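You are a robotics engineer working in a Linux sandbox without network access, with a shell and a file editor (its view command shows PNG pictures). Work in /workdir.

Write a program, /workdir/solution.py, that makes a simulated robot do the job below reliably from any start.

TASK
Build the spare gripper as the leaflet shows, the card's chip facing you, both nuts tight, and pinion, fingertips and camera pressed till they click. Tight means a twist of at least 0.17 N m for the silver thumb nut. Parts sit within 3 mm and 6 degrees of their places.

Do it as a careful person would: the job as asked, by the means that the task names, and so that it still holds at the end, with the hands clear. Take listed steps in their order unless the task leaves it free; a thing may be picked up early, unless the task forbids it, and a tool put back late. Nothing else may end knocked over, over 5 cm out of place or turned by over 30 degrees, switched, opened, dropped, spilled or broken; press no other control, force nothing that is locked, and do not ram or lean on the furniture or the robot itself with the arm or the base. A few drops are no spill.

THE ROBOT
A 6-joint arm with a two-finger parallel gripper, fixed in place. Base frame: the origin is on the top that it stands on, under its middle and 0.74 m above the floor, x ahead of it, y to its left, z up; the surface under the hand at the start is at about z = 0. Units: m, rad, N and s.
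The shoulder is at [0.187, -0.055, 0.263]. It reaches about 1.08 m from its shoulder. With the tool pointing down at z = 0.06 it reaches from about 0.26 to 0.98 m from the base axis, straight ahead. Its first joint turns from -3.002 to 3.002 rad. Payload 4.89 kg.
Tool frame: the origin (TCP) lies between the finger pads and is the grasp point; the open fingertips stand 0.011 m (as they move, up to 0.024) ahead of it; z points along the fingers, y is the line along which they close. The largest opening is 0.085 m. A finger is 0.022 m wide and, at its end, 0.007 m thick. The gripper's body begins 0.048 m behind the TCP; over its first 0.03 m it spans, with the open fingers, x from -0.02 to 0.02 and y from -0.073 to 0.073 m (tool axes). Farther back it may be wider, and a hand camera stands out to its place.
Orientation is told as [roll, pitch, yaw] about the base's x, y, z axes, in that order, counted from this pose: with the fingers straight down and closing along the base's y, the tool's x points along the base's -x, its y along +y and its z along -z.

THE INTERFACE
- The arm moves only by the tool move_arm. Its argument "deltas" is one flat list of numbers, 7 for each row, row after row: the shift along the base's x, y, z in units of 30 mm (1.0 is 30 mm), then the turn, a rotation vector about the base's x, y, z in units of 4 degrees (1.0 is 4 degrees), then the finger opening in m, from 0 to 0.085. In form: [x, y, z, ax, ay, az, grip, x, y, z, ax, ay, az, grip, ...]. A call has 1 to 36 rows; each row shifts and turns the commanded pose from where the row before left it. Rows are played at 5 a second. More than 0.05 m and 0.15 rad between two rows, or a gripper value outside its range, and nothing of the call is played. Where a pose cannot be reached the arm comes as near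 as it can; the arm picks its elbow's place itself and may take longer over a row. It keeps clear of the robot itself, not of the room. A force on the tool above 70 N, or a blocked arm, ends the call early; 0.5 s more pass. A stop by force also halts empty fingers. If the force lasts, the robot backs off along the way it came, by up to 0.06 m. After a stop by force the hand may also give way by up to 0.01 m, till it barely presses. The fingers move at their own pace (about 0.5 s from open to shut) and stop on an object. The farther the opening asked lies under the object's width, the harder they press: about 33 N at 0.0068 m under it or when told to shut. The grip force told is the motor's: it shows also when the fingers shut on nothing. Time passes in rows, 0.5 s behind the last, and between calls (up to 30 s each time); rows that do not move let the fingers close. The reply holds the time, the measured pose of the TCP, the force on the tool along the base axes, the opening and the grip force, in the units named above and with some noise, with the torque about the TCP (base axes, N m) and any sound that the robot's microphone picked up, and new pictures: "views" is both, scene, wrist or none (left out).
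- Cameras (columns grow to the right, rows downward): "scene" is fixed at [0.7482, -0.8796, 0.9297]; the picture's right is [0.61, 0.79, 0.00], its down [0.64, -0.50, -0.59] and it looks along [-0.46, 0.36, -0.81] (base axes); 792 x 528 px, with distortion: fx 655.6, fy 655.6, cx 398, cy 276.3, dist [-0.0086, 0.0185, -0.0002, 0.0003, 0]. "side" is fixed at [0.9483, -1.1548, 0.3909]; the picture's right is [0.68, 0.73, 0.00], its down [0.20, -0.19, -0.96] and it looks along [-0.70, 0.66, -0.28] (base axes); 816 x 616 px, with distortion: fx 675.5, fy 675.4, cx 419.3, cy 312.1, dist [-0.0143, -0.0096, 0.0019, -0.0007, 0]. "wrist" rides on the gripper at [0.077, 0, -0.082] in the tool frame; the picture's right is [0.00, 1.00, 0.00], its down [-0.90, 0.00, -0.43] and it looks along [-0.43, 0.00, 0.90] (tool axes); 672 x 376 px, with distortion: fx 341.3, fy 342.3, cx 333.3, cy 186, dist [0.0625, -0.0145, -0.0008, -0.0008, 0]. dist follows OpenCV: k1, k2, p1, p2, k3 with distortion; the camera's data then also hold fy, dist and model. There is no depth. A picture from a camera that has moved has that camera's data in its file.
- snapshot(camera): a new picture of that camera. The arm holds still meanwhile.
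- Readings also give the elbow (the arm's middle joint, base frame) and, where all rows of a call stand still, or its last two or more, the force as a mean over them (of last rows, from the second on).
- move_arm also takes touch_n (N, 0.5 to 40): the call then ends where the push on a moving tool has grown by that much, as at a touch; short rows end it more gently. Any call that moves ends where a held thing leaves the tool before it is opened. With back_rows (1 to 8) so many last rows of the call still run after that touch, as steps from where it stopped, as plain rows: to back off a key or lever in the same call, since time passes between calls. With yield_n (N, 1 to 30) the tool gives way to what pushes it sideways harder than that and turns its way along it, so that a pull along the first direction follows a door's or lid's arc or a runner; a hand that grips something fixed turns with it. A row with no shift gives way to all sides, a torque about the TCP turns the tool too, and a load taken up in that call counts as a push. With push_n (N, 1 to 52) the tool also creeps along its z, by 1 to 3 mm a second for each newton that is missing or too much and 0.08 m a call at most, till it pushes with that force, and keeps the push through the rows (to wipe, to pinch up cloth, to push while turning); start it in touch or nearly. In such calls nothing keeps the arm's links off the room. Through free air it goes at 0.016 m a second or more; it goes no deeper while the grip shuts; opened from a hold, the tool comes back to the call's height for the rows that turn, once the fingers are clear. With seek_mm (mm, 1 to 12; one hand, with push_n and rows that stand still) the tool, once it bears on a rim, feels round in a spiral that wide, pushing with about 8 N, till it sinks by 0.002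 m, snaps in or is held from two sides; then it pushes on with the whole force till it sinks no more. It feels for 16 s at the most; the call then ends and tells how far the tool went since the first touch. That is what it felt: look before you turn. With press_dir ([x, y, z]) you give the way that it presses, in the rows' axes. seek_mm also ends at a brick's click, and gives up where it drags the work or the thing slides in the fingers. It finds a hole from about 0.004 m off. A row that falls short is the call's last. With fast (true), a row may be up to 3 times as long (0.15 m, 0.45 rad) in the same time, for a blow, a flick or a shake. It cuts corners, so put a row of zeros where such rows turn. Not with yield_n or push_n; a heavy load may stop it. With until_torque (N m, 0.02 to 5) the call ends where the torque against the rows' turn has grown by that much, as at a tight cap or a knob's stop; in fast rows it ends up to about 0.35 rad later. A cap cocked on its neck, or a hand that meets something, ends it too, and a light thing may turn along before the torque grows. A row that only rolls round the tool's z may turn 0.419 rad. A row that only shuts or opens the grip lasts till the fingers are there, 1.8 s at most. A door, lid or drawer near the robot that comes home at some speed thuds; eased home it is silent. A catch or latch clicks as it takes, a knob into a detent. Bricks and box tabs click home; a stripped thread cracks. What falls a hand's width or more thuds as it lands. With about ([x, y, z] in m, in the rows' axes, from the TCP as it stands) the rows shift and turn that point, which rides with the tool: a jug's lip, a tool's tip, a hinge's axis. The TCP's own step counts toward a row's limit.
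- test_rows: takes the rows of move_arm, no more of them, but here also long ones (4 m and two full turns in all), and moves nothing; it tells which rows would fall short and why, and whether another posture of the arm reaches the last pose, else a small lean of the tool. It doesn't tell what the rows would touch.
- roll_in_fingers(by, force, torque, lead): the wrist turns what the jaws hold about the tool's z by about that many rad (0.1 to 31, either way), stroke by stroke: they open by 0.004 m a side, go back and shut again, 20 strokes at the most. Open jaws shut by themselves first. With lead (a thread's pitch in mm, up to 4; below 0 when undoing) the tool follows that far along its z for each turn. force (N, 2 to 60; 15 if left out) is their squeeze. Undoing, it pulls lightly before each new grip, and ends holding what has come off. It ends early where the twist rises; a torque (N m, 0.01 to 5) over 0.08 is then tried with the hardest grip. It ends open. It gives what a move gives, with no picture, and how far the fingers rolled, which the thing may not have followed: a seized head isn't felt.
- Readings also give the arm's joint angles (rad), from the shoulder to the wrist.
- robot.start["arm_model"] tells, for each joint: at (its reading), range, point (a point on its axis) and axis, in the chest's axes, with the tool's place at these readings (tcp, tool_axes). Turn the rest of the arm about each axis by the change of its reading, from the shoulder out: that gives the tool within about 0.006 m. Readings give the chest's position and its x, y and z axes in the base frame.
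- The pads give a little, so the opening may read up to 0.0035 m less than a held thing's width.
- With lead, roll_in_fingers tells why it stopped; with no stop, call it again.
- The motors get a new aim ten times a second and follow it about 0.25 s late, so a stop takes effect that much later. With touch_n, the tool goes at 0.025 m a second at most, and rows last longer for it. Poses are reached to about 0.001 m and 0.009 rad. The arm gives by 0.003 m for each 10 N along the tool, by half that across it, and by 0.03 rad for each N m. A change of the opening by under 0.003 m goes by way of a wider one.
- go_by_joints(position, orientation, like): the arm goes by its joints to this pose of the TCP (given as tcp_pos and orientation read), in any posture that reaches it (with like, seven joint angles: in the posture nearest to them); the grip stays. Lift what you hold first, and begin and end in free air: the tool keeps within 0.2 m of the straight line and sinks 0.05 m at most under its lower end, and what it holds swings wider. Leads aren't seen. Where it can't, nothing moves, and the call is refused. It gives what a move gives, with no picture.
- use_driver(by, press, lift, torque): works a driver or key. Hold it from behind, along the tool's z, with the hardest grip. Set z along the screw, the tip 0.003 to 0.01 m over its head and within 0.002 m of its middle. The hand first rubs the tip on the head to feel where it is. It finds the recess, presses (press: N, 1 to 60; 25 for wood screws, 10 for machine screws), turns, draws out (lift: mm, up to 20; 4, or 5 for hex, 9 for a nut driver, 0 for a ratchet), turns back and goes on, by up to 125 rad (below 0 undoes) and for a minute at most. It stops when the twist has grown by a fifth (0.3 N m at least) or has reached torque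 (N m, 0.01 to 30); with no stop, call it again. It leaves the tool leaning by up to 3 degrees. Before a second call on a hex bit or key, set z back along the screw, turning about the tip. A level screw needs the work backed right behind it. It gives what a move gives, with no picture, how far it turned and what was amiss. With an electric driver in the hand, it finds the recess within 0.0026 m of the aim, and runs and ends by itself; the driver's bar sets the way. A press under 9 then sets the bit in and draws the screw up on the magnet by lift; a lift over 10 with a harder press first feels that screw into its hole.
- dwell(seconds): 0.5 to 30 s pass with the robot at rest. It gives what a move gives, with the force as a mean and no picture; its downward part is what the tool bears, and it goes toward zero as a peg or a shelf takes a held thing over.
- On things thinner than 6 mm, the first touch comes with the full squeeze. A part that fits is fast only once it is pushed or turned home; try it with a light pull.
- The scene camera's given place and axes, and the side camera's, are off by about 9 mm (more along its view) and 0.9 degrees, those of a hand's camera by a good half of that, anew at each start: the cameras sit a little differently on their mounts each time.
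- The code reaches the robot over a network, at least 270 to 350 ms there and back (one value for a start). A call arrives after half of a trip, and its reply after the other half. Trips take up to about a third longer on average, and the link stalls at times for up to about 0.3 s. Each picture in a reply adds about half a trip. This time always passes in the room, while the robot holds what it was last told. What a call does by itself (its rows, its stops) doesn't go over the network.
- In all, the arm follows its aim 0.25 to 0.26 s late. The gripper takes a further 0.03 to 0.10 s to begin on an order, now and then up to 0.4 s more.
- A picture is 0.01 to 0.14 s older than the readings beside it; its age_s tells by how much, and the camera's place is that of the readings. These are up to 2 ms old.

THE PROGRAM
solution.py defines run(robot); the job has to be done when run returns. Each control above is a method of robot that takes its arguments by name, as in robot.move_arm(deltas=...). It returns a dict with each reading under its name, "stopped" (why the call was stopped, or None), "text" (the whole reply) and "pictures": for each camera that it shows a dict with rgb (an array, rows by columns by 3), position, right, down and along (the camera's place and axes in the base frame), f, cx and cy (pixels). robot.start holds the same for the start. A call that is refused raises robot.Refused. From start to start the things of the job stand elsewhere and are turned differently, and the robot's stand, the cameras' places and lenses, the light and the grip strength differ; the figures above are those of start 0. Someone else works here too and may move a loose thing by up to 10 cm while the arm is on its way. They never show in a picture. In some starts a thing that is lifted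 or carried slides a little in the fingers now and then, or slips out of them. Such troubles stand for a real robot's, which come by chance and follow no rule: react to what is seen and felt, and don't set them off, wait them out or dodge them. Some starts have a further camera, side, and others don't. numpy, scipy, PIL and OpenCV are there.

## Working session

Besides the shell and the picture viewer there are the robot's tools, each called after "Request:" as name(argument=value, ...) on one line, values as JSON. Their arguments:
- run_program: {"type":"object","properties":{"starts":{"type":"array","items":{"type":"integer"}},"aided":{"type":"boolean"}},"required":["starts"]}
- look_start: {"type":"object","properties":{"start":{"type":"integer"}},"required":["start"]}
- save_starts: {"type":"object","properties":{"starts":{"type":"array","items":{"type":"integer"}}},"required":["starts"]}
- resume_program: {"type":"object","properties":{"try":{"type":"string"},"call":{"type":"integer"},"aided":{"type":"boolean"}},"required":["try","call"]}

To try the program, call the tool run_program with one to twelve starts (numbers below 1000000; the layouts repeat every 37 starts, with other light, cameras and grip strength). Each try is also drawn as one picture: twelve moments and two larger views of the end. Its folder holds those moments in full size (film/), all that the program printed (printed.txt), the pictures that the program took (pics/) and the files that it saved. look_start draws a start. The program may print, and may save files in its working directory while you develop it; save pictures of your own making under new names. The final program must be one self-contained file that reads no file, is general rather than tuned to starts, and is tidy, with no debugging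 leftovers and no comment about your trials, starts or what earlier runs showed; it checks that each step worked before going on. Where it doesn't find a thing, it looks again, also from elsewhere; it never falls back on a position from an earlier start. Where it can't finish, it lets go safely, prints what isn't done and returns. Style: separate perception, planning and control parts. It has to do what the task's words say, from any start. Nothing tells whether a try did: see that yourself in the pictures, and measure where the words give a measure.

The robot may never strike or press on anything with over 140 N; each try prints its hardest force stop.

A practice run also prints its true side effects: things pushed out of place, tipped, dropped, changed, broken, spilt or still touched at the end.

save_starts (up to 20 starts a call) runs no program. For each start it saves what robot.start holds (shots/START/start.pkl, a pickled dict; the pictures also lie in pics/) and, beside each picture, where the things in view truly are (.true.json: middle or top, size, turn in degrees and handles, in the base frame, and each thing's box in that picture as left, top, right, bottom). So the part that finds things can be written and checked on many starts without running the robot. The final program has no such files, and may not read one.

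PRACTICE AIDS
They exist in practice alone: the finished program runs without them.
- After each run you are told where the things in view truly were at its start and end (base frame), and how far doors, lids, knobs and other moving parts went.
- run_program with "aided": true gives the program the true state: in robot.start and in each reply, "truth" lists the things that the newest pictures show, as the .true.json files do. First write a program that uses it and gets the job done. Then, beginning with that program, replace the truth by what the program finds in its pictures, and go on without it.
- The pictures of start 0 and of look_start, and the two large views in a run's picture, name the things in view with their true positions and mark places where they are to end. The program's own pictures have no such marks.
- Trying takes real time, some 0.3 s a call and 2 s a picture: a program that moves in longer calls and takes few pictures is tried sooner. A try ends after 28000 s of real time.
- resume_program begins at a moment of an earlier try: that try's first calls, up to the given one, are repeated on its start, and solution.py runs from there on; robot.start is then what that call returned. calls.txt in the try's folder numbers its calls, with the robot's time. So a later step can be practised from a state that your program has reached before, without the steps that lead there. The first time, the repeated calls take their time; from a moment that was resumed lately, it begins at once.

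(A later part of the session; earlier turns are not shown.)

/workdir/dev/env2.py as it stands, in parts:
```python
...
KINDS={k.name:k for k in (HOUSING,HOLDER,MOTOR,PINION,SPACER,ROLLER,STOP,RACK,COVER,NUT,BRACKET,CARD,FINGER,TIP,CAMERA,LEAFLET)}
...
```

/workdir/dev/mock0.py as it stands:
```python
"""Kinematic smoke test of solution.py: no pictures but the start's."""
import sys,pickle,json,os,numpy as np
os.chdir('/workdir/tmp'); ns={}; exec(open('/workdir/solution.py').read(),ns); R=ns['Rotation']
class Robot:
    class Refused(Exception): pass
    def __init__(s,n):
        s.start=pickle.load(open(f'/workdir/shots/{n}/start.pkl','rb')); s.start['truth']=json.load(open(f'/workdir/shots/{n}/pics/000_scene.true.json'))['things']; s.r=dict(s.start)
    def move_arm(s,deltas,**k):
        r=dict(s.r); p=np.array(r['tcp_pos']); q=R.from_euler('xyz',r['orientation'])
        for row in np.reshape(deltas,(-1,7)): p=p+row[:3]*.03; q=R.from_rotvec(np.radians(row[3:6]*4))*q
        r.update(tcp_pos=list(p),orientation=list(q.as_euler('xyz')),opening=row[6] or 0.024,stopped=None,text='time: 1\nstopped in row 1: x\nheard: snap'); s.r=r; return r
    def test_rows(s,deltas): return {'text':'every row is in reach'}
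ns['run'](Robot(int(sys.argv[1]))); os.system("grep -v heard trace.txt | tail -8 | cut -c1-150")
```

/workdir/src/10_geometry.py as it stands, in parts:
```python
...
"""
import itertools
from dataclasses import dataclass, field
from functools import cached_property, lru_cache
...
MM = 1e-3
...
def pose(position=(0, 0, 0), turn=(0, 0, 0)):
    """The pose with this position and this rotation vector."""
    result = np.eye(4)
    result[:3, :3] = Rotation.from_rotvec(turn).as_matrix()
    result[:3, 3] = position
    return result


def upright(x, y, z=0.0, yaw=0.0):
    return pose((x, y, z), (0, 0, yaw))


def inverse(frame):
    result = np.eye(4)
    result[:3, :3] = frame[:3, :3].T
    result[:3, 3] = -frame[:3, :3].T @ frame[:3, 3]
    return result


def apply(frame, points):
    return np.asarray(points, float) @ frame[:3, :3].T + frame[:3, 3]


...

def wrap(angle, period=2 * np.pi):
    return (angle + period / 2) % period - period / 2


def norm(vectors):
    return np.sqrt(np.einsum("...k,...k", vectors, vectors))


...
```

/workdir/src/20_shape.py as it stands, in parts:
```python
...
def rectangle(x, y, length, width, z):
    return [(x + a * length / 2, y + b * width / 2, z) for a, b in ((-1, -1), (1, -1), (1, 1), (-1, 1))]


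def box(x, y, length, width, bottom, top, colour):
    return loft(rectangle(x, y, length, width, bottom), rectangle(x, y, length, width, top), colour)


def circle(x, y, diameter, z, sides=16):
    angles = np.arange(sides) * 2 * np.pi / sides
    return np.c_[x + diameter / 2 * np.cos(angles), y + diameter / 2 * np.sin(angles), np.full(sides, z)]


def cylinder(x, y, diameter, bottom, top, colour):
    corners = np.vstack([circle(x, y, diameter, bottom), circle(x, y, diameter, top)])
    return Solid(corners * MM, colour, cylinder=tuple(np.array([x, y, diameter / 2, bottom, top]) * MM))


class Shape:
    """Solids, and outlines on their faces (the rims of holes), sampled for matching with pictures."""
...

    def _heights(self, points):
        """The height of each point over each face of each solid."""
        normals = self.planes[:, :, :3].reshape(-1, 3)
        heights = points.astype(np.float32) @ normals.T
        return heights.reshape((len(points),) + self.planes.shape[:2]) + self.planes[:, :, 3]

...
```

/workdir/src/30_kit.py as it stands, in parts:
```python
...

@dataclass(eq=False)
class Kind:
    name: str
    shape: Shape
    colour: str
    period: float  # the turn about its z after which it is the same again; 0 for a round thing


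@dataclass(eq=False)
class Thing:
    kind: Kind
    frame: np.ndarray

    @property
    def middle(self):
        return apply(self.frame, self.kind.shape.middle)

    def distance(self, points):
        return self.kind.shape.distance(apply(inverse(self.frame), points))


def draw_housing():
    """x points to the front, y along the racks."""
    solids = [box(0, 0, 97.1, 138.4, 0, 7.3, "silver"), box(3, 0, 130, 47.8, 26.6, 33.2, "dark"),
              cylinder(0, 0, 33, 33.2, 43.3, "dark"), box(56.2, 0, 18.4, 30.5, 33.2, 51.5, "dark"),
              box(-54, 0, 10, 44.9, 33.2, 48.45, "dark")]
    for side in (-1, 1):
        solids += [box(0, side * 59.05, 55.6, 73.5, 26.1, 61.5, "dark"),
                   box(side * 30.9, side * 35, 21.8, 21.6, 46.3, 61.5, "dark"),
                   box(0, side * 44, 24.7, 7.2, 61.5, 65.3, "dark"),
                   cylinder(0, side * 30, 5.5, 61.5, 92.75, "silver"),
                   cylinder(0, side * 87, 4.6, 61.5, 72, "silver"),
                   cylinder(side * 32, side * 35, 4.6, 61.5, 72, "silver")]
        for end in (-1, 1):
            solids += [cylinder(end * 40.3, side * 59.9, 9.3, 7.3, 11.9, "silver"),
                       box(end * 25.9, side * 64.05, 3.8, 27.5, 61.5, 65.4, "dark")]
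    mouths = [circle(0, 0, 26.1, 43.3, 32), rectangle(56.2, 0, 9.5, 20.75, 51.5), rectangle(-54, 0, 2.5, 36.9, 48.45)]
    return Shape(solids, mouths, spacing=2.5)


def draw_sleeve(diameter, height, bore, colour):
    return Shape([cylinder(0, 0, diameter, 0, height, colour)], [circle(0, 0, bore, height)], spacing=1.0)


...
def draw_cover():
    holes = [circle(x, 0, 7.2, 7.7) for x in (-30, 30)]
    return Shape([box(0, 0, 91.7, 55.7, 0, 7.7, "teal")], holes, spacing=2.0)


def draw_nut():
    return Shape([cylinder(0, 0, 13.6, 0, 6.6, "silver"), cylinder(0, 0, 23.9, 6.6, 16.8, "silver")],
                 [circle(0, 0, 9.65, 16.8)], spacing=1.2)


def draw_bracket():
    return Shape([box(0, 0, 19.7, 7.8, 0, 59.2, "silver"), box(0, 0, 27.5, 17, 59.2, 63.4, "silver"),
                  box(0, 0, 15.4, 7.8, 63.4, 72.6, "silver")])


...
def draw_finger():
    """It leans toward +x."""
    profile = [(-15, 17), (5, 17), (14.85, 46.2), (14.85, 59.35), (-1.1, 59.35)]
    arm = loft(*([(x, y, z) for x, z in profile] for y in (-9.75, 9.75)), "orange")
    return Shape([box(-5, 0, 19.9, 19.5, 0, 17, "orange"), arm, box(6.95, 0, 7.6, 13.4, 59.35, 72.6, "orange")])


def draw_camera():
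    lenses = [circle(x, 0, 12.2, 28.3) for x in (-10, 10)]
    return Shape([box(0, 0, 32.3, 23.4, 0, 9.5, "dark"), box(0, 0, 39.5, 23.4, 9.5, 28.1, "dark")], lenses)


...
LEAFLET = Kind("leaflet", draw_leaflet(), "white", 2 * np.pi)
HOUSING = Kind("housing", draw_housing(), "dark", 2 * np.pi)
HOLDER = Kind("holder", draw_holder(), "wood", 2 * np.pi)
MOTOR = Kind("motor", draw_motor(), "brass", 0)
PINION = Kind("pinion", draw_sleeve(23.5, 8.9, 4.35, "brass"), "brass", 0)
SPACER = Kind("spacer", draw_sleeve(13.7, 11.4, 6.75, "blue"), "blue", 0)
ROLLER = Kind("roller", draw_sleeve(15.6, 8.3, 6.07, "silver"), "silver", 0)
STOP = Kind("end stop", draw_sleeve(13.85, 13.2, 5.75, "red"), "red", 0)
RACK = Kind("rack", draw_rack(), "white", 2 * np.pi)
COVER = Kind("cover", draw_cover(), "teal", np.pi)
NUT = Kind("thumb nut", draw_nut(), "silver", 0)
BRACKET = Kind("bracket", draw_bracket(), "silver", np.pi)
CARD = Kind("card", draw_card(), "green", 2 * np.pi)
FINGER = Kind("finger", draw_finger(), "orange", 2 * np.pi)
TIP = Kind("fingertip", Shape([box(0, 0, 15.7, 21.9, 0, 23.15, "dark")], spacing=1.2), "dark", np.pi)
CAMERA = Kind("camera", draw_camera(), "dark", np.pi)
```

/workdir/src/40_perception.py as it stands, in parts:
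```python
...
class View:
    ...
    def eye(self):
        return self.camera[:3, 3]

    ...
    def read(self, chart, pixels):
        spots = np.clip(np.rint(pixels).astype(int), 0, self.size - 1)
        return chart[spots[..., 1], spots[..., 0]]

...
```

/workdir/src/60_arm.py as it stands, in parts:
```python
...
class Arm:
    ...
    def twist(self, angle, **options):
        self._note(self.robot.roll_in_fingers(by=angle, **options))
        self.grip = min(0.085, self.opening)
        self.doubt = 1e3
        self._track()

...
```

Request:
run_program(starts=[1,6,11,14,17,20,23,26], aided=true)

```text
start 1: the program ran to its end; ended at 812 s after 234 calls; force stops 0; side effects: none; picture: runs/017_start1/film.png
truly, at the start (base frame, m): gear motor middle [0.391, -0.633, 0.019], turned 86.0 degrees; teal cover plate middle [0.337, -0.741, 0.004], turned 105.0 degrees; blue spacer middle [0.432, -0.815, 0.006], turned 85.0 degrees; steel roller middle [0.273, -0.874, 0.005], turned 120.0 degrees; red end stop middle [0.378, -0.152, 0.007], turned 86.0 degrees; toothed rack middle [0.252, -0.739, 0.016], turned 98.0 degrees; orange finger middle [0.275, -0.339, 0.037], turned 73.0 degrees; blue spacer middle [0.39, -0.825, 0.006], turned 58.0 degrees; steel roller middle [0.289, -0.928, 0.005], turned 79.0 degrees; red end stop middle [0.401, -0.093, 0.007], turned 123.0 degrees; toothed rack middle [0.177, -0.688, 0.016], turned 80.0 degrees; orange finger middle [0.288, -0.269, 0.037], turned 88.0 degrees; green circuit card middle [0.189, -0.312, 0.031], turned 119.0 degrees; camera bracket middle [0.152, -0.247, 0.045], turned 119.0 degrees; brass pinion middle [0.423, -0.746, 0.005], turned 121.0 degrees; rubber fingertip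 middle [0.357, -0.35, 0.012], turned 64.0 degrees
truly, at the end (base frame, m): gear motor middle [0.391, -0.634, 0.019], turned 87.0 degrees; teal cover plate middle [0.338, -0.743, 0.004], turned 105.0 degrees; blue spacer middle [0.432, -0.815, 0.006], turned 85.0 degrees; steel roller middle [0.273, -0.873, 0.005], turned 120.0 degrees; red end stop middle [0.379, -0.153, 0.007], turned 86.0 degrees; toothed rack middle [0.252, -0.738, 0.016], turned 98.0 degrees; orange finger middle [0.275, -0.339, 0.037], turned 73.0 degrees; blue spacer middle [0.392, -0.826, 0.006], turned 58.0 degrees; steel roller middle [0.289, -0.928, 0.005], turned 79.0 degrees; red end stop middle [0.401, -0.093, 0.007], turned 123.0 degrees; toothed rack middle [0.177, -0.688, 0.016], turned 80.0 degrees; orange finger middle [0.288, -0.27, 0.037], turned 88.0 degrees; green circuit card middle [0.189, -0.312, 0.031], turned 119.0 degrees; camera bracket middle [0.152, -0.247, 0.045], turned 119.0 degrees; brass pinion middle [0.424, -0.747, 0.005], turned 121.0 degrees; rubber fingertip middle [0.357, -0.35, 0.012], turned 64.0 degrees

start 6: the program ran to its end; ended at 811 s after 234 calls; force stops 0; side effects: none; picture: runs/017_start6/film.png
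truly, at the start (base frame, m): gear motor middle [0.383, -0.579, 0.019], turned 74.0 degrees; teal cover plate middle [0.328, -0.687, 0.004], turned 92.0 degrees; blue spacer middle [0.387, -0.692, 0.006], turned 51.0 degrees; steel roller middle [0.461, -0.705, 0.005], turned 107.0 degrees; red end stop middle [0.449, -0.319, 0.007], turned 116.0 degrees; toothed rack middle [0.241, -0.757, 0.016], turned 85.0 degrees; orange finger middle [0.372, -0.378, 0.037], turned 91.0 degrees; blue spacer middle [0.415, -0.795, 0.006], turned 121.0 degrees; steel roller middle [0.364, -0.836, 0.005], turned 128.0 degrees; red end stop middle [0.378, -0.058, 0.007], turned 101.0 degrees; toothed rack middle [0.106, -0.725, 0.016], turned 115.0 degrees; orange finger middle [0.265, -0.362, 0.037], turned 54.0 degrees; green circuit card middle [0.145, -0.402, 0.031], turned 57.0 degrees; camera bracket middle [0.185, -0.338, 0.045], turned 57.0 degrees; brass pinion middle [0.418, -0.748, 0.005], turned 103.0 degrees; rubber fingertip middle [0.258, -0.275, 0.012], turned 115.0 degrees
truly, at the end (base frame, m): gear motor middle [0.383, -0.578, 0.019], turned 73.0 degrees; teal cover plate middle [0.327, -0.689, 0.004], turned 92.0 degrees; blue spacer middle [0.39, -0.693, 0.006], turned 51.0 degrees; steel roller middle [0.462, -0.707, 0.005], turned 107.0 degrees; red end stop middle [0.45, -0.319, 0.007], turned 116.0 degrees; toothed rack middle [0.241, -0.757, 0.016], turned 85.0 degrees; orange finger middle [0.372, -0.379, 0.037], turned 91.0 degrees; blue spacer middle [0.415, -0.793, 0.006], turned 121.0 degrees; steel roller middle [0.364, -0.838, 0.005], turned 128.0 degrees; red end stop middle [0.379, -0.059, 0.007], turned 101.0 degrees; toothed rack middle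 [0.106, -0.725, 0.016], turned 115.0 degrees; orange finger middle [0.256, -0.357, 0.037], turned 54.0 degrees; green circuit card middle [0.145, -0.402, 0.031], turned 57.0 degrees; camera bracket middle [0.185, -0.338, 0.045], turned 57.0 degrees; brass pinion middle [0.418, -0.748, 0.005], turned 103.0 degrees; rubber fingertip middle [0.258, -0.275, 0.012], turned 115.0 degrees

start 11: the program ran to its end; ended at 704 s after 200 calls; force stops 0; side effects: none; picture: runs/017_start11/film.png
truly, at the start (base frame, m): gear motor middle [0.329, -0.588, 0.019], turned 128.0 degrees; teal cover plate middle [0.331, -0.691, 0.004], turned 78.0 degrees; blue spacer middle [0.391, -0.79, 0.006], turned 117.0 degrees; steel roller middle [0.476, -0.766, 0.005], turned 85.0 degrees; red end stop middle [0.35, -0.262, 0.007], turned 116.0 degrees; toothed rack middle [0.234, -0.781, 0.016], turned 94.0 degrees; orange finger middle [0.19, -0.394, 0.037], turned 85.0 degrees; blue spacer middle [0.289, -0.865, 0.006], turned 80.0 degrees; steel roller middle [0.329, -0.902, 0.005], turned 128.0 degrees; red end stop middle [0.417, -0.236, 0.007], turned 90.0 degrees; toothed rack middle [0.125, -0.746, 0.016], turned 122.0 degrees; orange finger middle [0.286, -0.228, 0.037], turned 110.0 degrees; green circuit card middle [0.146, -0.311, 0.031], turned 81.0 degrees; camera bracket middle [0.156, -0.237, 0.045], turned 81.0 degrees; brass pinion middle [0.423, -0.689, 0.005], turned 73.0 degrees; rubber fingertip middle [0.444, -0.452, 0.012], turned 60.0 degrees
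truly, at the end (base frame, m): gear motor middle [0.417, -0.629, 0.019], turned 126.0 degrees; teal cover plate middle [0.331, -0.692, 0.004], turned 78.0 degrees; blue spacer middle [0.393, -0.793, 0.006], turned 117.0 degrees; steel roller middle [0.476, -0.766, 0.005], turned 84.0 degrees; red end stop middle [0.35, -0.261, 0.007], turned 116.0 degrees; toothed rack middle [0.235, -0.782, 0.016], turned 94.0 degrees; orange finger middle [0.19, -0.394, 0.037], turned 85.0 degrees; blue spacer middle [0.291, -0.867, 0.006], turned 80.0 degrees; steel roller middle [0.329, -0.902, 0.005], turned 128.0 degrees; red end stop middle [0.417, -0.236, 0.007], turned 90.0 degrees; toothed rack middle [0.125, -0.746, 0.016], turned 122.0 degrees; orange finger middle [0.286, -0.228, 0.037], turned 110.0 degrees; green circuit card middle [0.146, -0.311, 0.031], turned 81.0 degrees; camera bracket middle [0.156, -0.237, 0.045], turned 81.0 degrees; brass pinion middle [0.424, -0.69, 0.005], turned 73.0 degrees; rubber fingertip middle [0.444, -0.452, 0.012], turned 60.0 degrees

start 14: the program ran to its end; ended at 793 s after 222 calls; force stops 0; side effects: none; picture: runs/017_start14/film.png
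truly, at the start (base frame, m): gear motor middle [0.463, -0.662, 0.019], turned 96.0 degrees; teal cover plate middle [0.32, -0.714, 0.004], turned 93.0 degrees; blue spacer middle [0.447, -0.733, 0.006], turned 66.0 degrees; steel roller middle [0.33, -0.827, 0.005], turned 102.0 degrees; red end stop middle [0.446, -0.169, 0.007], turned 98.0 degrees; toothed rack middle [0.236, -0.787, 0.016], turned 91.0 degrees; orange finger middle [0.317, -0.388, 0.037], turned 66.0 degrees; blue spacer middle [0.445, -0.837, 0.006], turned 107.0 degrees; steel roller middle [0.412, -0.902, 0.005], turned 103.0 degrees; red end stop middle [0.396, -0.074, 0.007], turned 116.0 degrees; toothed rack middle [0.172, -0.789, 0.016], turned 102.0 degrees; orange finger middle [0.212, -0.352, 0.037], turned 115.0 degrees; green circuit card middle [0.179, -0.26, 0.031], turned 82.0 degrees; camera bracket middle [0.188, -0.186, 0.045], turned 82.0 degrees; brass pinion middle [0.395, -0.747, 0.005], turned 128.0 degrees; rubber fingertip middle [0.387, -0.322, 0.012], turned 81.0 degrees
truly, at the end (base frame, m): gear motor middle [0.463, -0.662, 0.019], turned 96.0 degrees; teal cover plate middle [0.319, -0.702, 0.004], turned 93.0 degrees; blue spacer middle [0.447, -0.732, 0.006], turned 66.0 degrees; steel roller middle [0.33, -0.827, 0.005], turned 102.0 degrees; red end stop middle [0.448, -0.169, 0.007], turned 98.0 degrees; toothed rack middle [0.236, -0.786, 0.016], turned 91.0 degrees; orange finger middle [0.317, -0.387, 0.037], turned 67.0 degrees; blue spacer middle [0.445, -0.837, 0.006], turned 107.0 degrees; steel roller middle [0.412, -0.902, 0.005], turned 103.0 degrees; red end stop middle [0.395, -0.073, 0.007], turned 103.0 degrees; toothed rack middle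 [0.172, -0.789, 0.016], turned 102.0 degrees; orange finger middle [0.212, -0.352, 0.037], turned 115.0 degrees; green circuit card middle [0.179, -0.26, 0.031], turned 82.0 degrees; camera bracket middle [0.188, -0.186, 0.045], turned 82.0 degrees; brass pinion middle [0.429, -0.741, 0.005], turned 128.0 degrees; rubber fingertip middle [0.386, -0.323, 0.012], turned 81.0 degrees

start 17: the program ran to its end; ended at 744 s after 213 calls; force stops 0; side effects: none; picture: runs/017_start17/film.png
truly, at the start (base frame, m): gear motor middle [0.367, -0.591, 0.018], turned 107.0 degrees; teal cover plate middle [0.348, -0.686, 0.004], turned 116.0 degrees; blue spacer middle [0.469, -0.794, 0.006], turned 102.0 degrees; steel roller middle [0.273, -0.813, 0.004], turned 121.0 degrees; red end stop middle [0.387, -0.265, 0.007], turned 115.0 degrees; toothed rack middle [0.243, -0.695, 0.015], turned 79.0 degrees; orange finger middle [0.234, -0.372, 0.036], turned 94.0 degrees; blue spacer middle [0.299, -0.869, 0.006], turned 85.0 degrees; steel roller middle [0.305, -0.922, 0.004], turned 65.0 degrees; red end stop middle [0.445, -0.219, 0.007], turned 127.0 degrees; toothed rack middle [0.099, -0.738, 0.015], turned 80.0 degrees; orange finger middle [0.286, -0.241, 0.036], turned 98.0 degrees; green circuit card middle [0.169, -0.266, 0.031], turned 92.0 degrees; camera bracket middle [0.166, -0.191, 0.044], turned 92.0 degrees; brass pinion middle [0.315, -0.771, 0.004], turned 81.0 degrees; rubber fingertip middle [0.248, -0.311, 0.012], turned 65.0 degrees
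truly, at the end (base frame, m): gear motor middle [0.367, -0.591, 0.018], turned 107.0 degrees; teal cover plate middle [0.349, -0.686, 0.004], turned 116.0 degrees; blue spacer middle [0.469, -0.794, 0.006], turned 102.0 degrees; steel roller middle [0.273, -0.814, 0.004], turned 122.0 degrees; red end stop middle [0.387, -0.265, 0.007], turned 115.0 degrees; toothed rack middle [0.173, -0.652, 0.015], turned 86.0 degrees; orange finger middle [0.234, -0.371, 0.036], turned 94.0 degrees; blue spacer middle [0.299, -0.869, 0.006], turned 85.0 degrees; steel roller middle [0.305, -0.922, 0.004], turned 65.0 degrees; red end stop middle [0.445, -0.219, 0.007], turned 127.0 degrees; toothed rack middle [0.099, -0.738, 0.015], turned 80.0 degrees; orange finger middle [0.286, -0.241, 0.036], turned 98.0 degrees; green circuit card middle [0.169, -0.266, 0.031], turned 92.0 degrees; camera bracket middle [0.166, -0.191, 0.044], turned 92.0 degrees; brass pinion middle [0.315, -0.771, 0.004], turned 81.0 degrees; rubber fingertip middle [0.248, -0.312, 0.012], turned 65.0 degrees

start 20: the program ran to its end; ended at 806 s after 234 calls; force stops 0; side effects: none; picture: runs/017_start20/film.png
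truly, at the start (base frame, m): gear motor middle [0.374, -0.6, 0.019], turned 54.0 degrees; teal cover plate middle [0.331, -0.685, 0.004], turned 94.0 degrees; blue spacer middle [0.356, -0.758, 0.006], turned 54.0 degrees; steel roller middle [0.246, -0.811, 0.005], turned 85.0 degrees; red end stop middle [0.423, -0.161, 0.007], turned 84.0 degrees; toothed rack middle [0.237, -0.732, 0.016], turned 111.0 degrees; orange finger middle [0.302, -0.362, 0.037], turned 106.0 degrees; blue spacer middle [0.426, -0.778, 0.006], turned 107.0 degrees; steel roller middle [0.476, -0.797, 0.005], turned 77.0 degrees; red end stop middle [0.387, -0.233, 0.007], turned 72.0 degrees; toothed rack middle [0.208, -0.721, 0.016], turned 113.0 degrees; orange finger middle [0.306, -0.197, 0.037], turned 110.0 degrees; green circuit card middle [0.196, -0.336, 0.031], turned 83.0 degrees; camera bracket middle [0.204, -0.261, 0.045], turned 83.0 degrees; brass pinion middle [0.472, -0.613, 0.005], turned 82.0 degrees; rubber fingertip middle [0.4, -0.379, 0.012], turned 53.0 degrees
truly, at the end (base frame, m): gear motor middle [0.374, -0.6, 0.019], turned 54.0 degrees; teal cover plate middle [0.331, -0.687, 0.004], turned 94.0 degrees; blue spacer middle [0.356, -0.759, 0.006], turned 54.0 degrees; steel roller middle [0.246, -0.813, 0.005], turned 85.0 degrees; red end stop middle [0.424, -0.161, 0.007], turned 84.0 degrees; toothed rack middle [0.237, -0.732, 0.016], turned 111.0 degrees; orange finger middle [0.303, -0.363, 0.037], turned 106.0 degrees; blue spacer middle [0.426, -0.779, 0.006], turned 107.0 degrees; steel roller middle [0.476, -0.797, 0.005], turned 77.0 degrees; red end stop middle [0.387, -0.233, 0.007], turned 72.0 degrees; toothed rack middle [0.208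, -0.721, 0.016], turned 113.0 degrees; orange finger middle [0.306, -0.197, 0.037], turned 110.0 degrees; green circuit card middle [0.196, -0.336, 0.031], turned 83.0 degrees; camera bracket middle [0.204, -0.261, 0.045], turned 83.0 degrees; brass pinion middle [0.472, -0.613, 0.005], turned 82.0 degrees; rubber fingertip middle [0.4, -0.379, 0.012], turned 53.0 degrees

start 23: the program ran to its end; ended at 803 s after 227 calls; force stops 0; side effects: none; picture: runs/017_start23/film.png
truly, at the start (base frame, m): gear motor middle [0.449, -0.551, 0.019], turned 71.0 degrees; teal cover plate middle [0.348, -0.741, 0.004], turned 108.0 degrees; blue spacer middle [0.47, -0.719, 0.006], turned 89.0 degrees; steel roller middle [0.29, -0.835, 0.005], turned 96.0 degrees; red end stop middle [0.458, -0.212, 0.007], turned 118.0 degrees; toothed rack middle [0.234, -0.659, 0.016], turned 98.0 degrees; orange finger middle [0.26, -0.303, 0.037], turned 75.0 degrees; blue spacer middle [0.329, -0.828, 0.006], turned 69.0 degrees; steel roller middle [0.348, -0.864, 0.005], turned 54.0 degrees; red end stop middle [0.413, -0.098, 0.007], turned 71.0 degrees; toothed rack middle [0.168, -0.789, 0.016], turned 87.0 degrees; orange finger middle [0.277, -0.229, 0.037], turned 114.0 degrees; green circuit card middle [0.197, -0.312, 0.031], turned 89.0 degrees; camera bracket middle [0.196, -0.237, 0.045], turned 89.0 degrees; brass pinion middle [0.433, -0.696, 0.005], turned 74.0 degrees; rubber fingertip middle [0.439, -0.394, 0.012], turned 64.0 degrees
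truly, at the end (base frame, m): gear motor middle [0.45, -0.552, 0.019], turned 71.0 degrees; teal cover plate middle [0.348, -0.742, 0.004], turned 108.0 degrees; blue spacer middle [0.471, -0.72, 0.006], turned 89.0 degrees; steel roller middle [0.291, -0.835, 0.005], turned 96.0 degrees; red end stop middle [0.459, -0.213, 0.007], turned 118.0 degrees; toothed rack middle [0.208, -0.65, 0.016], turned 90.0 degrees; orange finger middle [0.26, -0.304, 0.037], turned 75.0 degrees; blue spacer middle [0.329, -0.828, 0.006], turned 69.0 degrees; steel roller middle [0.348, -0.864, 0.005], turned 54.0 degrees; red end stop middle [0.413, -0.098, 0.007], turned 71.0 degrees; toothed rack middle [0.168, -0.789, 0.016], turned 87.0 degrees; orange finger middle [0.277, -0.229, 0.037], turned 114.0 degrees; green circuit card middle [0.197, -0.312, 0.031], turned 89.0 degrees; camera bracket middle [0.196, -0.237, 0.045], turned 89.0 degrees; brass pinion middle [0.433, -0.697, 0.005], turned 74.0 degrees; rubber fingertip middle [0.44, -0.394, 0.012], turned 64.0 degrees

start 26: the program ran to its end; ended at 733 s after 213 calls; force stops 0; side effects: none; picture: runs/017_start26/film.png
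truly, at the start (base frame, m): gear motor middle [0.383, -0.529, 0.019], turned 117.0 degrees; teal cover plate middle [0.35, -0.694, 0.004], turned 102.0 degrees; blue spacer middle [0.396, -0.771, 0.006], turned 91.0 degrees; steel roller middle [0.358, -0.823, 0.005], turned 122.0 degrees; red end stop middle [0.484, -0.319, 0.007], turned 94.0 degrees; toothed rack middle [0.236, -0.741, 0.016], turned 90.0 degrees; orange finger middle [0.284, -0.355, 0.037], turned 75.0 degrees; blue spacer middle [0.328, -0.903, 0.006], turned 108.0 degrees; steel roller middle [0.299, -0.858, 0.005], turned 87.0 degrees; red end stop middle [0.469, -0.159, 0.007], turned 59.0 degrees; toothed rack middle [0.155, -0.71, 0.016], turned 114.0 degrees; orange finger middle [0.25, -0.236, 0.037], turned 91.0 degrees; green circuit card middle [0.174, -0.316, 0.031], turned 76.0 degrees; camera bracket middle [0.191, -0.243, 0.045], turned 76.0 degrees; brass pinion middle [0.466, -0.635, 0.005], turned 64.0 degrees; rubber fingertip middle [0.329, -0.298, 0.012], turned 123.0 degrees
truly, at the end (base frame, m): gear motor middle [0.383, -0.53, 0.019], turned 117.0 degrees; teal cover plate middle [0.35, -0.695, 0.004], turned 102.0 degrees; blue spacer middle [0.398, -0.773, 0.006], turned 91.0 degrees; steel roller middle [0.358, -0.823, 0.005], turned 122.0 degrees; red end stop middle [0.485, -0.321, 0.007], turned 94.0 degrees; toothed rack middle [0.229, -0.65, 0.016], turned 92.0 degrees; orange finger middle [0.284, -0.355, 0.037], turned 75.0 degrees; blue spacer middle [0.328, -0.903, 0.006], turned 108.0 degrees; steel roller middle [0.299, -0.858, 0.005], turned 87.0 degrees; red end stop middle [0.47, -0.159, 0.007], turned 59.0 degrees; toothed rack middle [0.155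, -0.71, 0.016], turned 114.0 degrees; orange finger middle [0.25, -0.236, 0.037], turned 91.0 degrees; green circuit card middle [0.174, -0.316, 0.031], turned 76.0 degrees; camera bracket middle [0.191, -0.243, 0.045], turned 76.0 degrees; brass pinion middle [0.467, -0.635, 0.005], turned 64.0 degrees; rubber fingertip middle [0.33, -0.298, 0.012], turned 123.0 degrees
```

```bash
cd /workdir; for s in 1 6 11 14 17 20 23 26; do echo "== $s: $(grep CARRIED runs/017_start$s/trace.txt | awk '{printf "%s %.1f, ", substr($3,1,4), $NF}')"; grep -E "SLIP|EMPTY|real time|>" runs/017_start$s/trace.txt | cut -c1-260 | head -6; done
```

```text
== 1: moto -0.1, cove 0.1, roll 0.0, end -0.1, rack 0.0, fing 0.1, spac 0.1, end -0.6, fing -0.3, pini 0.0, fing -1.0, moto 0.2, cove 0.1, roll 0.3, end 0.0, rack 0.2, fing -0.1, spac -0.1, 
 234 real time 426.16 cpu 8.21 rss 106
== 6: moto -0.1, cove 0.1, spac 0.0, roll -0.1, end 0.2, rack 0.1, fing 0.1, spac -0.1, roll 0.3, end -1.8, fing 1.3, pini 0.0, moto 0.1, cove -0.3, spac 0.1, roll -0.2, end -0.6, rack 0.1, 
 234 real time 425.75 cpu 8.83 rss 106
== 11: cove -0.1, spac 0.3, roll 0.0, end -0.1, rack 0.0, spac 0.0, end 0.1, pini 0.1, fing 0.2, cove 0.0, roll -0.3, end 0.0, rack 0.1, end -0.1, 
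   5 EMPTY motor
 141      > stopped in row 10: the held thing left the tool; the commanded pose is now the measured one
 141 SLIP spacer lift 2.80 [391.2 -791.1 83.8] 0.20
 186      > stopped in row 16: the held thing left the tool; the commanded pose is now the measured one
 186 SLIP spacer lift 3.90 [289.1 -864.9 161.3] 0.00
 200 real time 387.41 cpu 8.75 rss 106
== 14: moto 0.2, cove -0.2, spac -0.1, roll 0.1, end 0.0, rack 0.1, fing 0.2, end -0.1, fing 6.8, moto 0.2, spac 0.1, roll 0.1, end 0.2, rack 0.0, fing 0.0, end -1.0, 
 109      > stopped in row 14: the held thing left the tool; the commanded pose is now the measured one
 109 SLIP pinion lift 3.50 [396.2 -747.0 149.5] 0.00
 144      > heard: thud stopped in row 19: the held thing left the tool; the commanded pose is now the measured one
 144 SLIP cover back 15.80 [320.6 -714.0 164.5] 0.00
 222 real time 430.25 cpu 7.89 rss 106
== 17: moto 0.0, cove -0.1, roll -0.2, end -0.3, fing -0.3, spac 0.1, end -0.3, pini -0.1, fing -0.9, moto 0.1, cove 0.0, roll 0.2, end -0.1, fing -0.1, spac -0.1, end 0.1, 
  56 EMPTY rack
 213 real time 409.93 cpu 7.55 rss 106
== 20: moto 0.0, cove 0.1, spac 0.1, roll -0.1, end -0.2, rack 0.0, fing 0.0, spac 0.1, end -0.2, pini -0.2, fing 0.1, moto -0.1, cove -0.2, spac 0.0, roll 0.0, end -0.1, rack -0.2, fing 0.1, 
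 234 real time 407.74 cpu 7.48 rss 106
== 23: moto -0.1, cove 0.1, spac 0.0, roll -0.1, end 0.1, rack 0.1, fing -0.1, spac 0.2, end -0.4, pini 0.0, fing -0.4, moto -0.1, cove -0.2, spac 0.1, roll -2.1, end -1.5, fing -0.2, 
 213      > heard: thud stopped in row 17: the held thing left the tool; the commanded pose is now the measured one
 213 SLIP rack lift 4.30 [242.4 -718.7 164.2] 0.10
 227 real time 421.90 cpu 8.36 rss 106
== 26: moto 0.0, cove 0.0, spac 0.1, roll 0.0, end -0.2, fing -0.2, roll -0.2, end -0.1, pini -0.3, fing 0.0, moto 0.0, cove -0.1, spac 0.1, roll 0.0, end 0.0, fing -0.1, 
  69 EMPTY rack
 213 real time 405.31 cpu 7.23 rss 106
```

```bash
cd /workdir
cp -r src tmp/src_v1
python3 - <<'EOF'
p='/workdir/src/30_kit.py'; s=open(p).read()
a=s.index('@dataclass(eq=False)\nclass Kind'); b=s.index('def draw_housing')
s=s[:a]+'''@dataclass(eq=False)
class Kind:
    name: str
    shape: Shape
    colour: str
    period: float  # the turn about its z after which it is the same again; 0 for a round thing
    reversible: bool = False  # the same when upside down
    stands: bool = True  # steady when set upright on the bench

    @cached_property
    def rests(self):
        """The ways in which it can lie on a level plane through the origin; the first is upright."""
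        downs = [(0, 0, -1), (1, 0, 0)]
        downs += [(0, 1, 0)] if self.period > 0 else []
        downs += [(-1, 0, 0), (0, -1, 0)] if self.period > np.pi else []
        downs += [] if self.reversible else [(0, 0, 1)]
        faces = self.shape.steady_faces()
        found = [np.eye(4)]
        for down in downs[1:]:
            face = faces[np.argmax(faces[:, :3] @ down)]
            if face[:3] @ down > 0.8:
                turn = Rotation.align_vectors([(0, 0, -1)], [face[:3]])[0]
                found.append(pose((0, 0, -face[3]), turn.as_rotvec()))
        return found


@dataclass(eq=False)
class Thing:
    kind: Kind
    frame: np.ndarray

    @property
    def middle(self):
        return apply(self.frame, self.kind.shape.middle)

    @property
    def corners(self):
        return apply(self.frame, self.kind.shape.corners)

    def at(self, frame):
        return Thing(self.kind, frame)

    def distance(self, points):
        return self.kind.shape.distance(apply(inverse(self.frame), points))

    def apart_from(self, things):
        """The things, without this one or another estimate of it."""
        return [other for other in things if other.kind is not self.kind or norm(other.middle - self.middle) > 7 * MM]


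def corners_of(rectangle_frame):
    pass


'''.replace('''def corners_of(rectangle_frame):
    pass


''','')+s[b:]
s=s.replace('''    return Shape([cylinder(0, 0, diameter, 0, height, colour)], [circle(0, 0, bore, height)], spacing=1.0)''',
'''    return Shape([cylinder(0, 0, diameter, 0, height, colour)], [circle(0, 0, bore, z) for z in (0, height)], 1.0)''')
s=s.replace("for x in (-30, 30)]","for x in (-30, 30) for z in (0, 7.7)]").replace("circle(x, 0, 7.2, 7.7)","circle(x, 0, 7.2, z)")
s=s.replace("[circle(0, 0, 9.65, 16.8)], spacing=1.2)","[circle(0, 0, 9.65, 16.8), circle(0, 0, 7.2, 0)], spacing=1.2)")
s=s.replace('''box(6.95, 0, 7.6, 13.4, 59.35, 72.6, "orange")])''','''box(6.95, 0, 7.6, 13.4, 59.35, 72.6, "orange")],
                 [rectangle(-5, 0, 12.6, 12.6, 0)])''')
s=s.replace('''def draw_camera():''','''def draw_fingertip():
    return Shape([box(0, 0, 15.7, 21.9, 0, 23.15, "dark")], [rectangle(0, 0, 8.6, 14.6, 0)], spacing=1.2)


def draw_camera():''')
s=s.replace('''"dark")], lenses)''','''"dark")],
                 lenses + [rectangle(0, 0, 16.6, 8.6, 0)])''')
s=s.replace('''Shape([box(0, 0, 15.7, 21.9, 0, 23.15, "dark")], spacing=1.2), "dark", np.pi)''','''draw_fingertip(), "dark", np.pi)''')
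for k in ('"brass"), "brass", 0','"blue", 0','"silver"), "silver", 0','"red", 0','"teal", np.pi'):
    assert k+')' in s,k
    s=s.replace(k+')',k+', reversible=True)')
s=s.replace('draw_bracket(), "silver", np.pi)','draw_bracket(), "silver", np.pi, stands=False)').replace('"green", 2 * np.pi)','"green", 2 * np.pi, stands=False)')
open(p,'w').write(s)
p='/workdir/src/20_shape.py'; s=open(p).read()
s=s.replace('''    def _heights(self, points):''','''    def steady_faces(self):
        """The planes of its hull on which it lies without tipping."""
        volumes = [ConvexHull(solid.corners).volume for solid in self.solids]
        centre = np.average([solid.corners.mean(0) for solid in self.solids], axis=0, weights=volumes)
        planes = ConvexHull(self.corners).equations
        feet = centre - (planes[:, :3] @ centre + planes[:, 3])[:, None] * planes[:, :3]
        return planes[(feet @ planes[:, :3].T + planes[:, 3]).max(1) < 1e-6]

    def _heights(self, points):''')
s=s.replace("angles = np.arange(sides) * 2 * np.pi / sides","angles = (np.arange(sides) + 0.5) * 2 * np.pi / sides")
open(p,'w').write(s)
p='/workdir/src/10_geometry.py'; s=open(p).read()
s=s.replace('''def wrap(''','''def slant_of(frame):
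    """Like tilt_of, but upside down counts as half a turn."""
    return float(np.arccos(np.clip(frame[2, 2], -1, 1)))


def wrap(''').replace("import itertools\n","import heapq\nimport itertools\n")
open(p,'w').write(s)
EOF
cat > tmp/r1.py <<'EOF'
exec(open('dev/env2.py').read())
for k in KINDS.values():
    if k not in(HOUSING,LEAFLET,HOLDER): print(k.name,[(np.round(-r[2,:3],2).tolist(),round(r[2,3]*1000,1)) for r in k.rests[1:]])
EOF
export OMP_NUM_THREADS=1 OPENBLAS_NUM_THREADS=1; timeout 300 python3 tmp/r1.py; cat dev/fitdims.py | head -45
```

```text
motor [([1.0, -0.0, -0.0], np.float64(12.1)), ([0.0, -0.0, 1.0], np.float64(36.3))]
pinion [([1.0, -0.0, -0.0], np.float64(11.5))]
spacer [([1.0, -0.0, -0.0], np.float64(6.7))]
roller [([1.0, -0.0, -0.0], np.float64(7.7))]
end stop [([1.0, -0.0, -0.0], np.float64(6.8))]
rack [([0.21, 0.98, 0.0], np.float64(6.6)), ([-1.0, -0.0, -0.0], np.float64(66.9)), ([-0.0, -1.0, -0.0], np.float64(17.4))]
cover [([1.0, -0.0, -0.0], np.float64(45.8)), ([0.0, 1.0, -0.0], np.float64(27.9))]
thumb nut [([1.0, -0.0, -0.0], np.float64(11.7)), ([0.0, -0.0, 1.0], np.float64(16.8))]
bracket [([1.0, -0.0, -0.07], np.float64(9.8)), ([0.0, 1.0, -0.08], np.float64(3.9)), ([0.0, -0.0, 1.0], np.float64(72.6))]
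card [([1.0, -0.0, -0.0], np.float64(17.9)), ([0.0, 1.0, -0.0], np.float64(0.8)), ([-1.0, -0.0, -0.0], np.float64(17.9)), ([-0.0, -1.0, -0.0], np.float64(2.2)), ([0.0, -0.0, 1.0], np.float64(45.7))]
finger [([0.98, -0.0, -0.21], np.float64(4.8)), ([0.0, 1.0, -0.0], np.float64(9.8)), ([-0.95, -0.0, 0.31], np.float64(19.5)), ([-0.0, -1.0, -0.0], np.float64(9.8))]
fingertip [([1.0, -0.0, -0.0], np.float64(7.8)), ([0.0, 1.0, -0.0], np.float64(11.0)), ([0.0, -0.0, 1.0], np.float64(23.2))]
camera [([1.0, -0.0, -0.0], np.float64(19.8)), ([0.0, 1.0, -0.0], np.float64(11.7)), ([0.0, -0.0, 1.0], np.float64(28.1))]
def fit_dims(make,dims,insts,pics,free=None,he=None,rs=(6,4,3,2,2,1.5),fit_he=False,maxd=0.3,others=(),floor=2.0,fixpose=False,z=0.0):
    """insts: list of [x,y,yaw]; returns dims, insts"""
    keys=[k for k in dims if free is None or k in free]
    x=np.r_[[dims[k] for k in keys],np.array(insts).ravel()*1000,he[:6]*1000]
    x0=x.copy(); nk=len(keys)
    def un(x): return dict(dims,**dict(zip(keys,x[:nk]))),[upright(a/1000,b/1000,z,c/1000) for a,b,c in x[nk:-6].reshape(-1,3)],pose(x[-6:-3]/1000,x[-3:]/1000)
    for R in rs:
        d,Ts,E=un(x); sh=make(d); obs=[]
        for p in pics:
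            p.cam=p.given@E
            for k,T in enumerate(Ts):
                if norm(T[:3,3]-p.cam[:3,3])>maxd: continue
                idx,uv,n=visible(p,sh,T,others)
                if len(idx)<15: continue
                off,w=measure(p,uv,n,R,floor)
                obs.append((p,k,idx,uv+off[:,None]*n,n,w))
        cache={}
        def res(x):
            d,Ts,E=un(x); key=tuple(x[:nk])
            if key not in cache: cache[key]=make(d,layout=sh.layout)
            s=cache[key]; out=[]
            for p,k,idx,q,n,w in obs:
                M=inverse(p.given@E)@Ts[k]
                out.append(w*((p.project_local(apply(M,s.edges(inverse(M)[:3,3])[0][idx]))-q)*n).sum(1))
            return np.concatenate(out)
        r=res(x); J=np.zeros((len(r),len(x)))
        for j in range(len(x)):
            if j>=len(x)-6 and not fit_he: continue
            y=x.copy(); y[j]+=0.02; J[:,j]=(res(y)-r)/0.02
        dx=np.zeros(len(x)); lam=np.r_[np.full(nk,0.3),np.full(len(x)-nk,1e-4)]
        for it in range(8):
            e=r+J@dx; W=1/(1+(e/(R/6))**2)
            dx=-np.linalg.solve(J.T@(J*W[:,None])+np.diag(lam),J.T@(W*r))
        x=x+dx
    info=np.sqrt(np.diag(np.linalg.inv(J.T@(J*W[:,None])+np.diag(lam)*1e-3)))*0.3
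    d,Ts,E=un(x)
    print('median',np.median(abs(e[r!=0])),'n',len(r),' '.join(f'{k}={d[k]:.2f}'+('?' if s>0.15 else '') for k,s in zip(keys,info)))
    print(x[nk:-6].reshape(-1,3), x[-6:])
    return d,Ts,x[-6:]/1000
```

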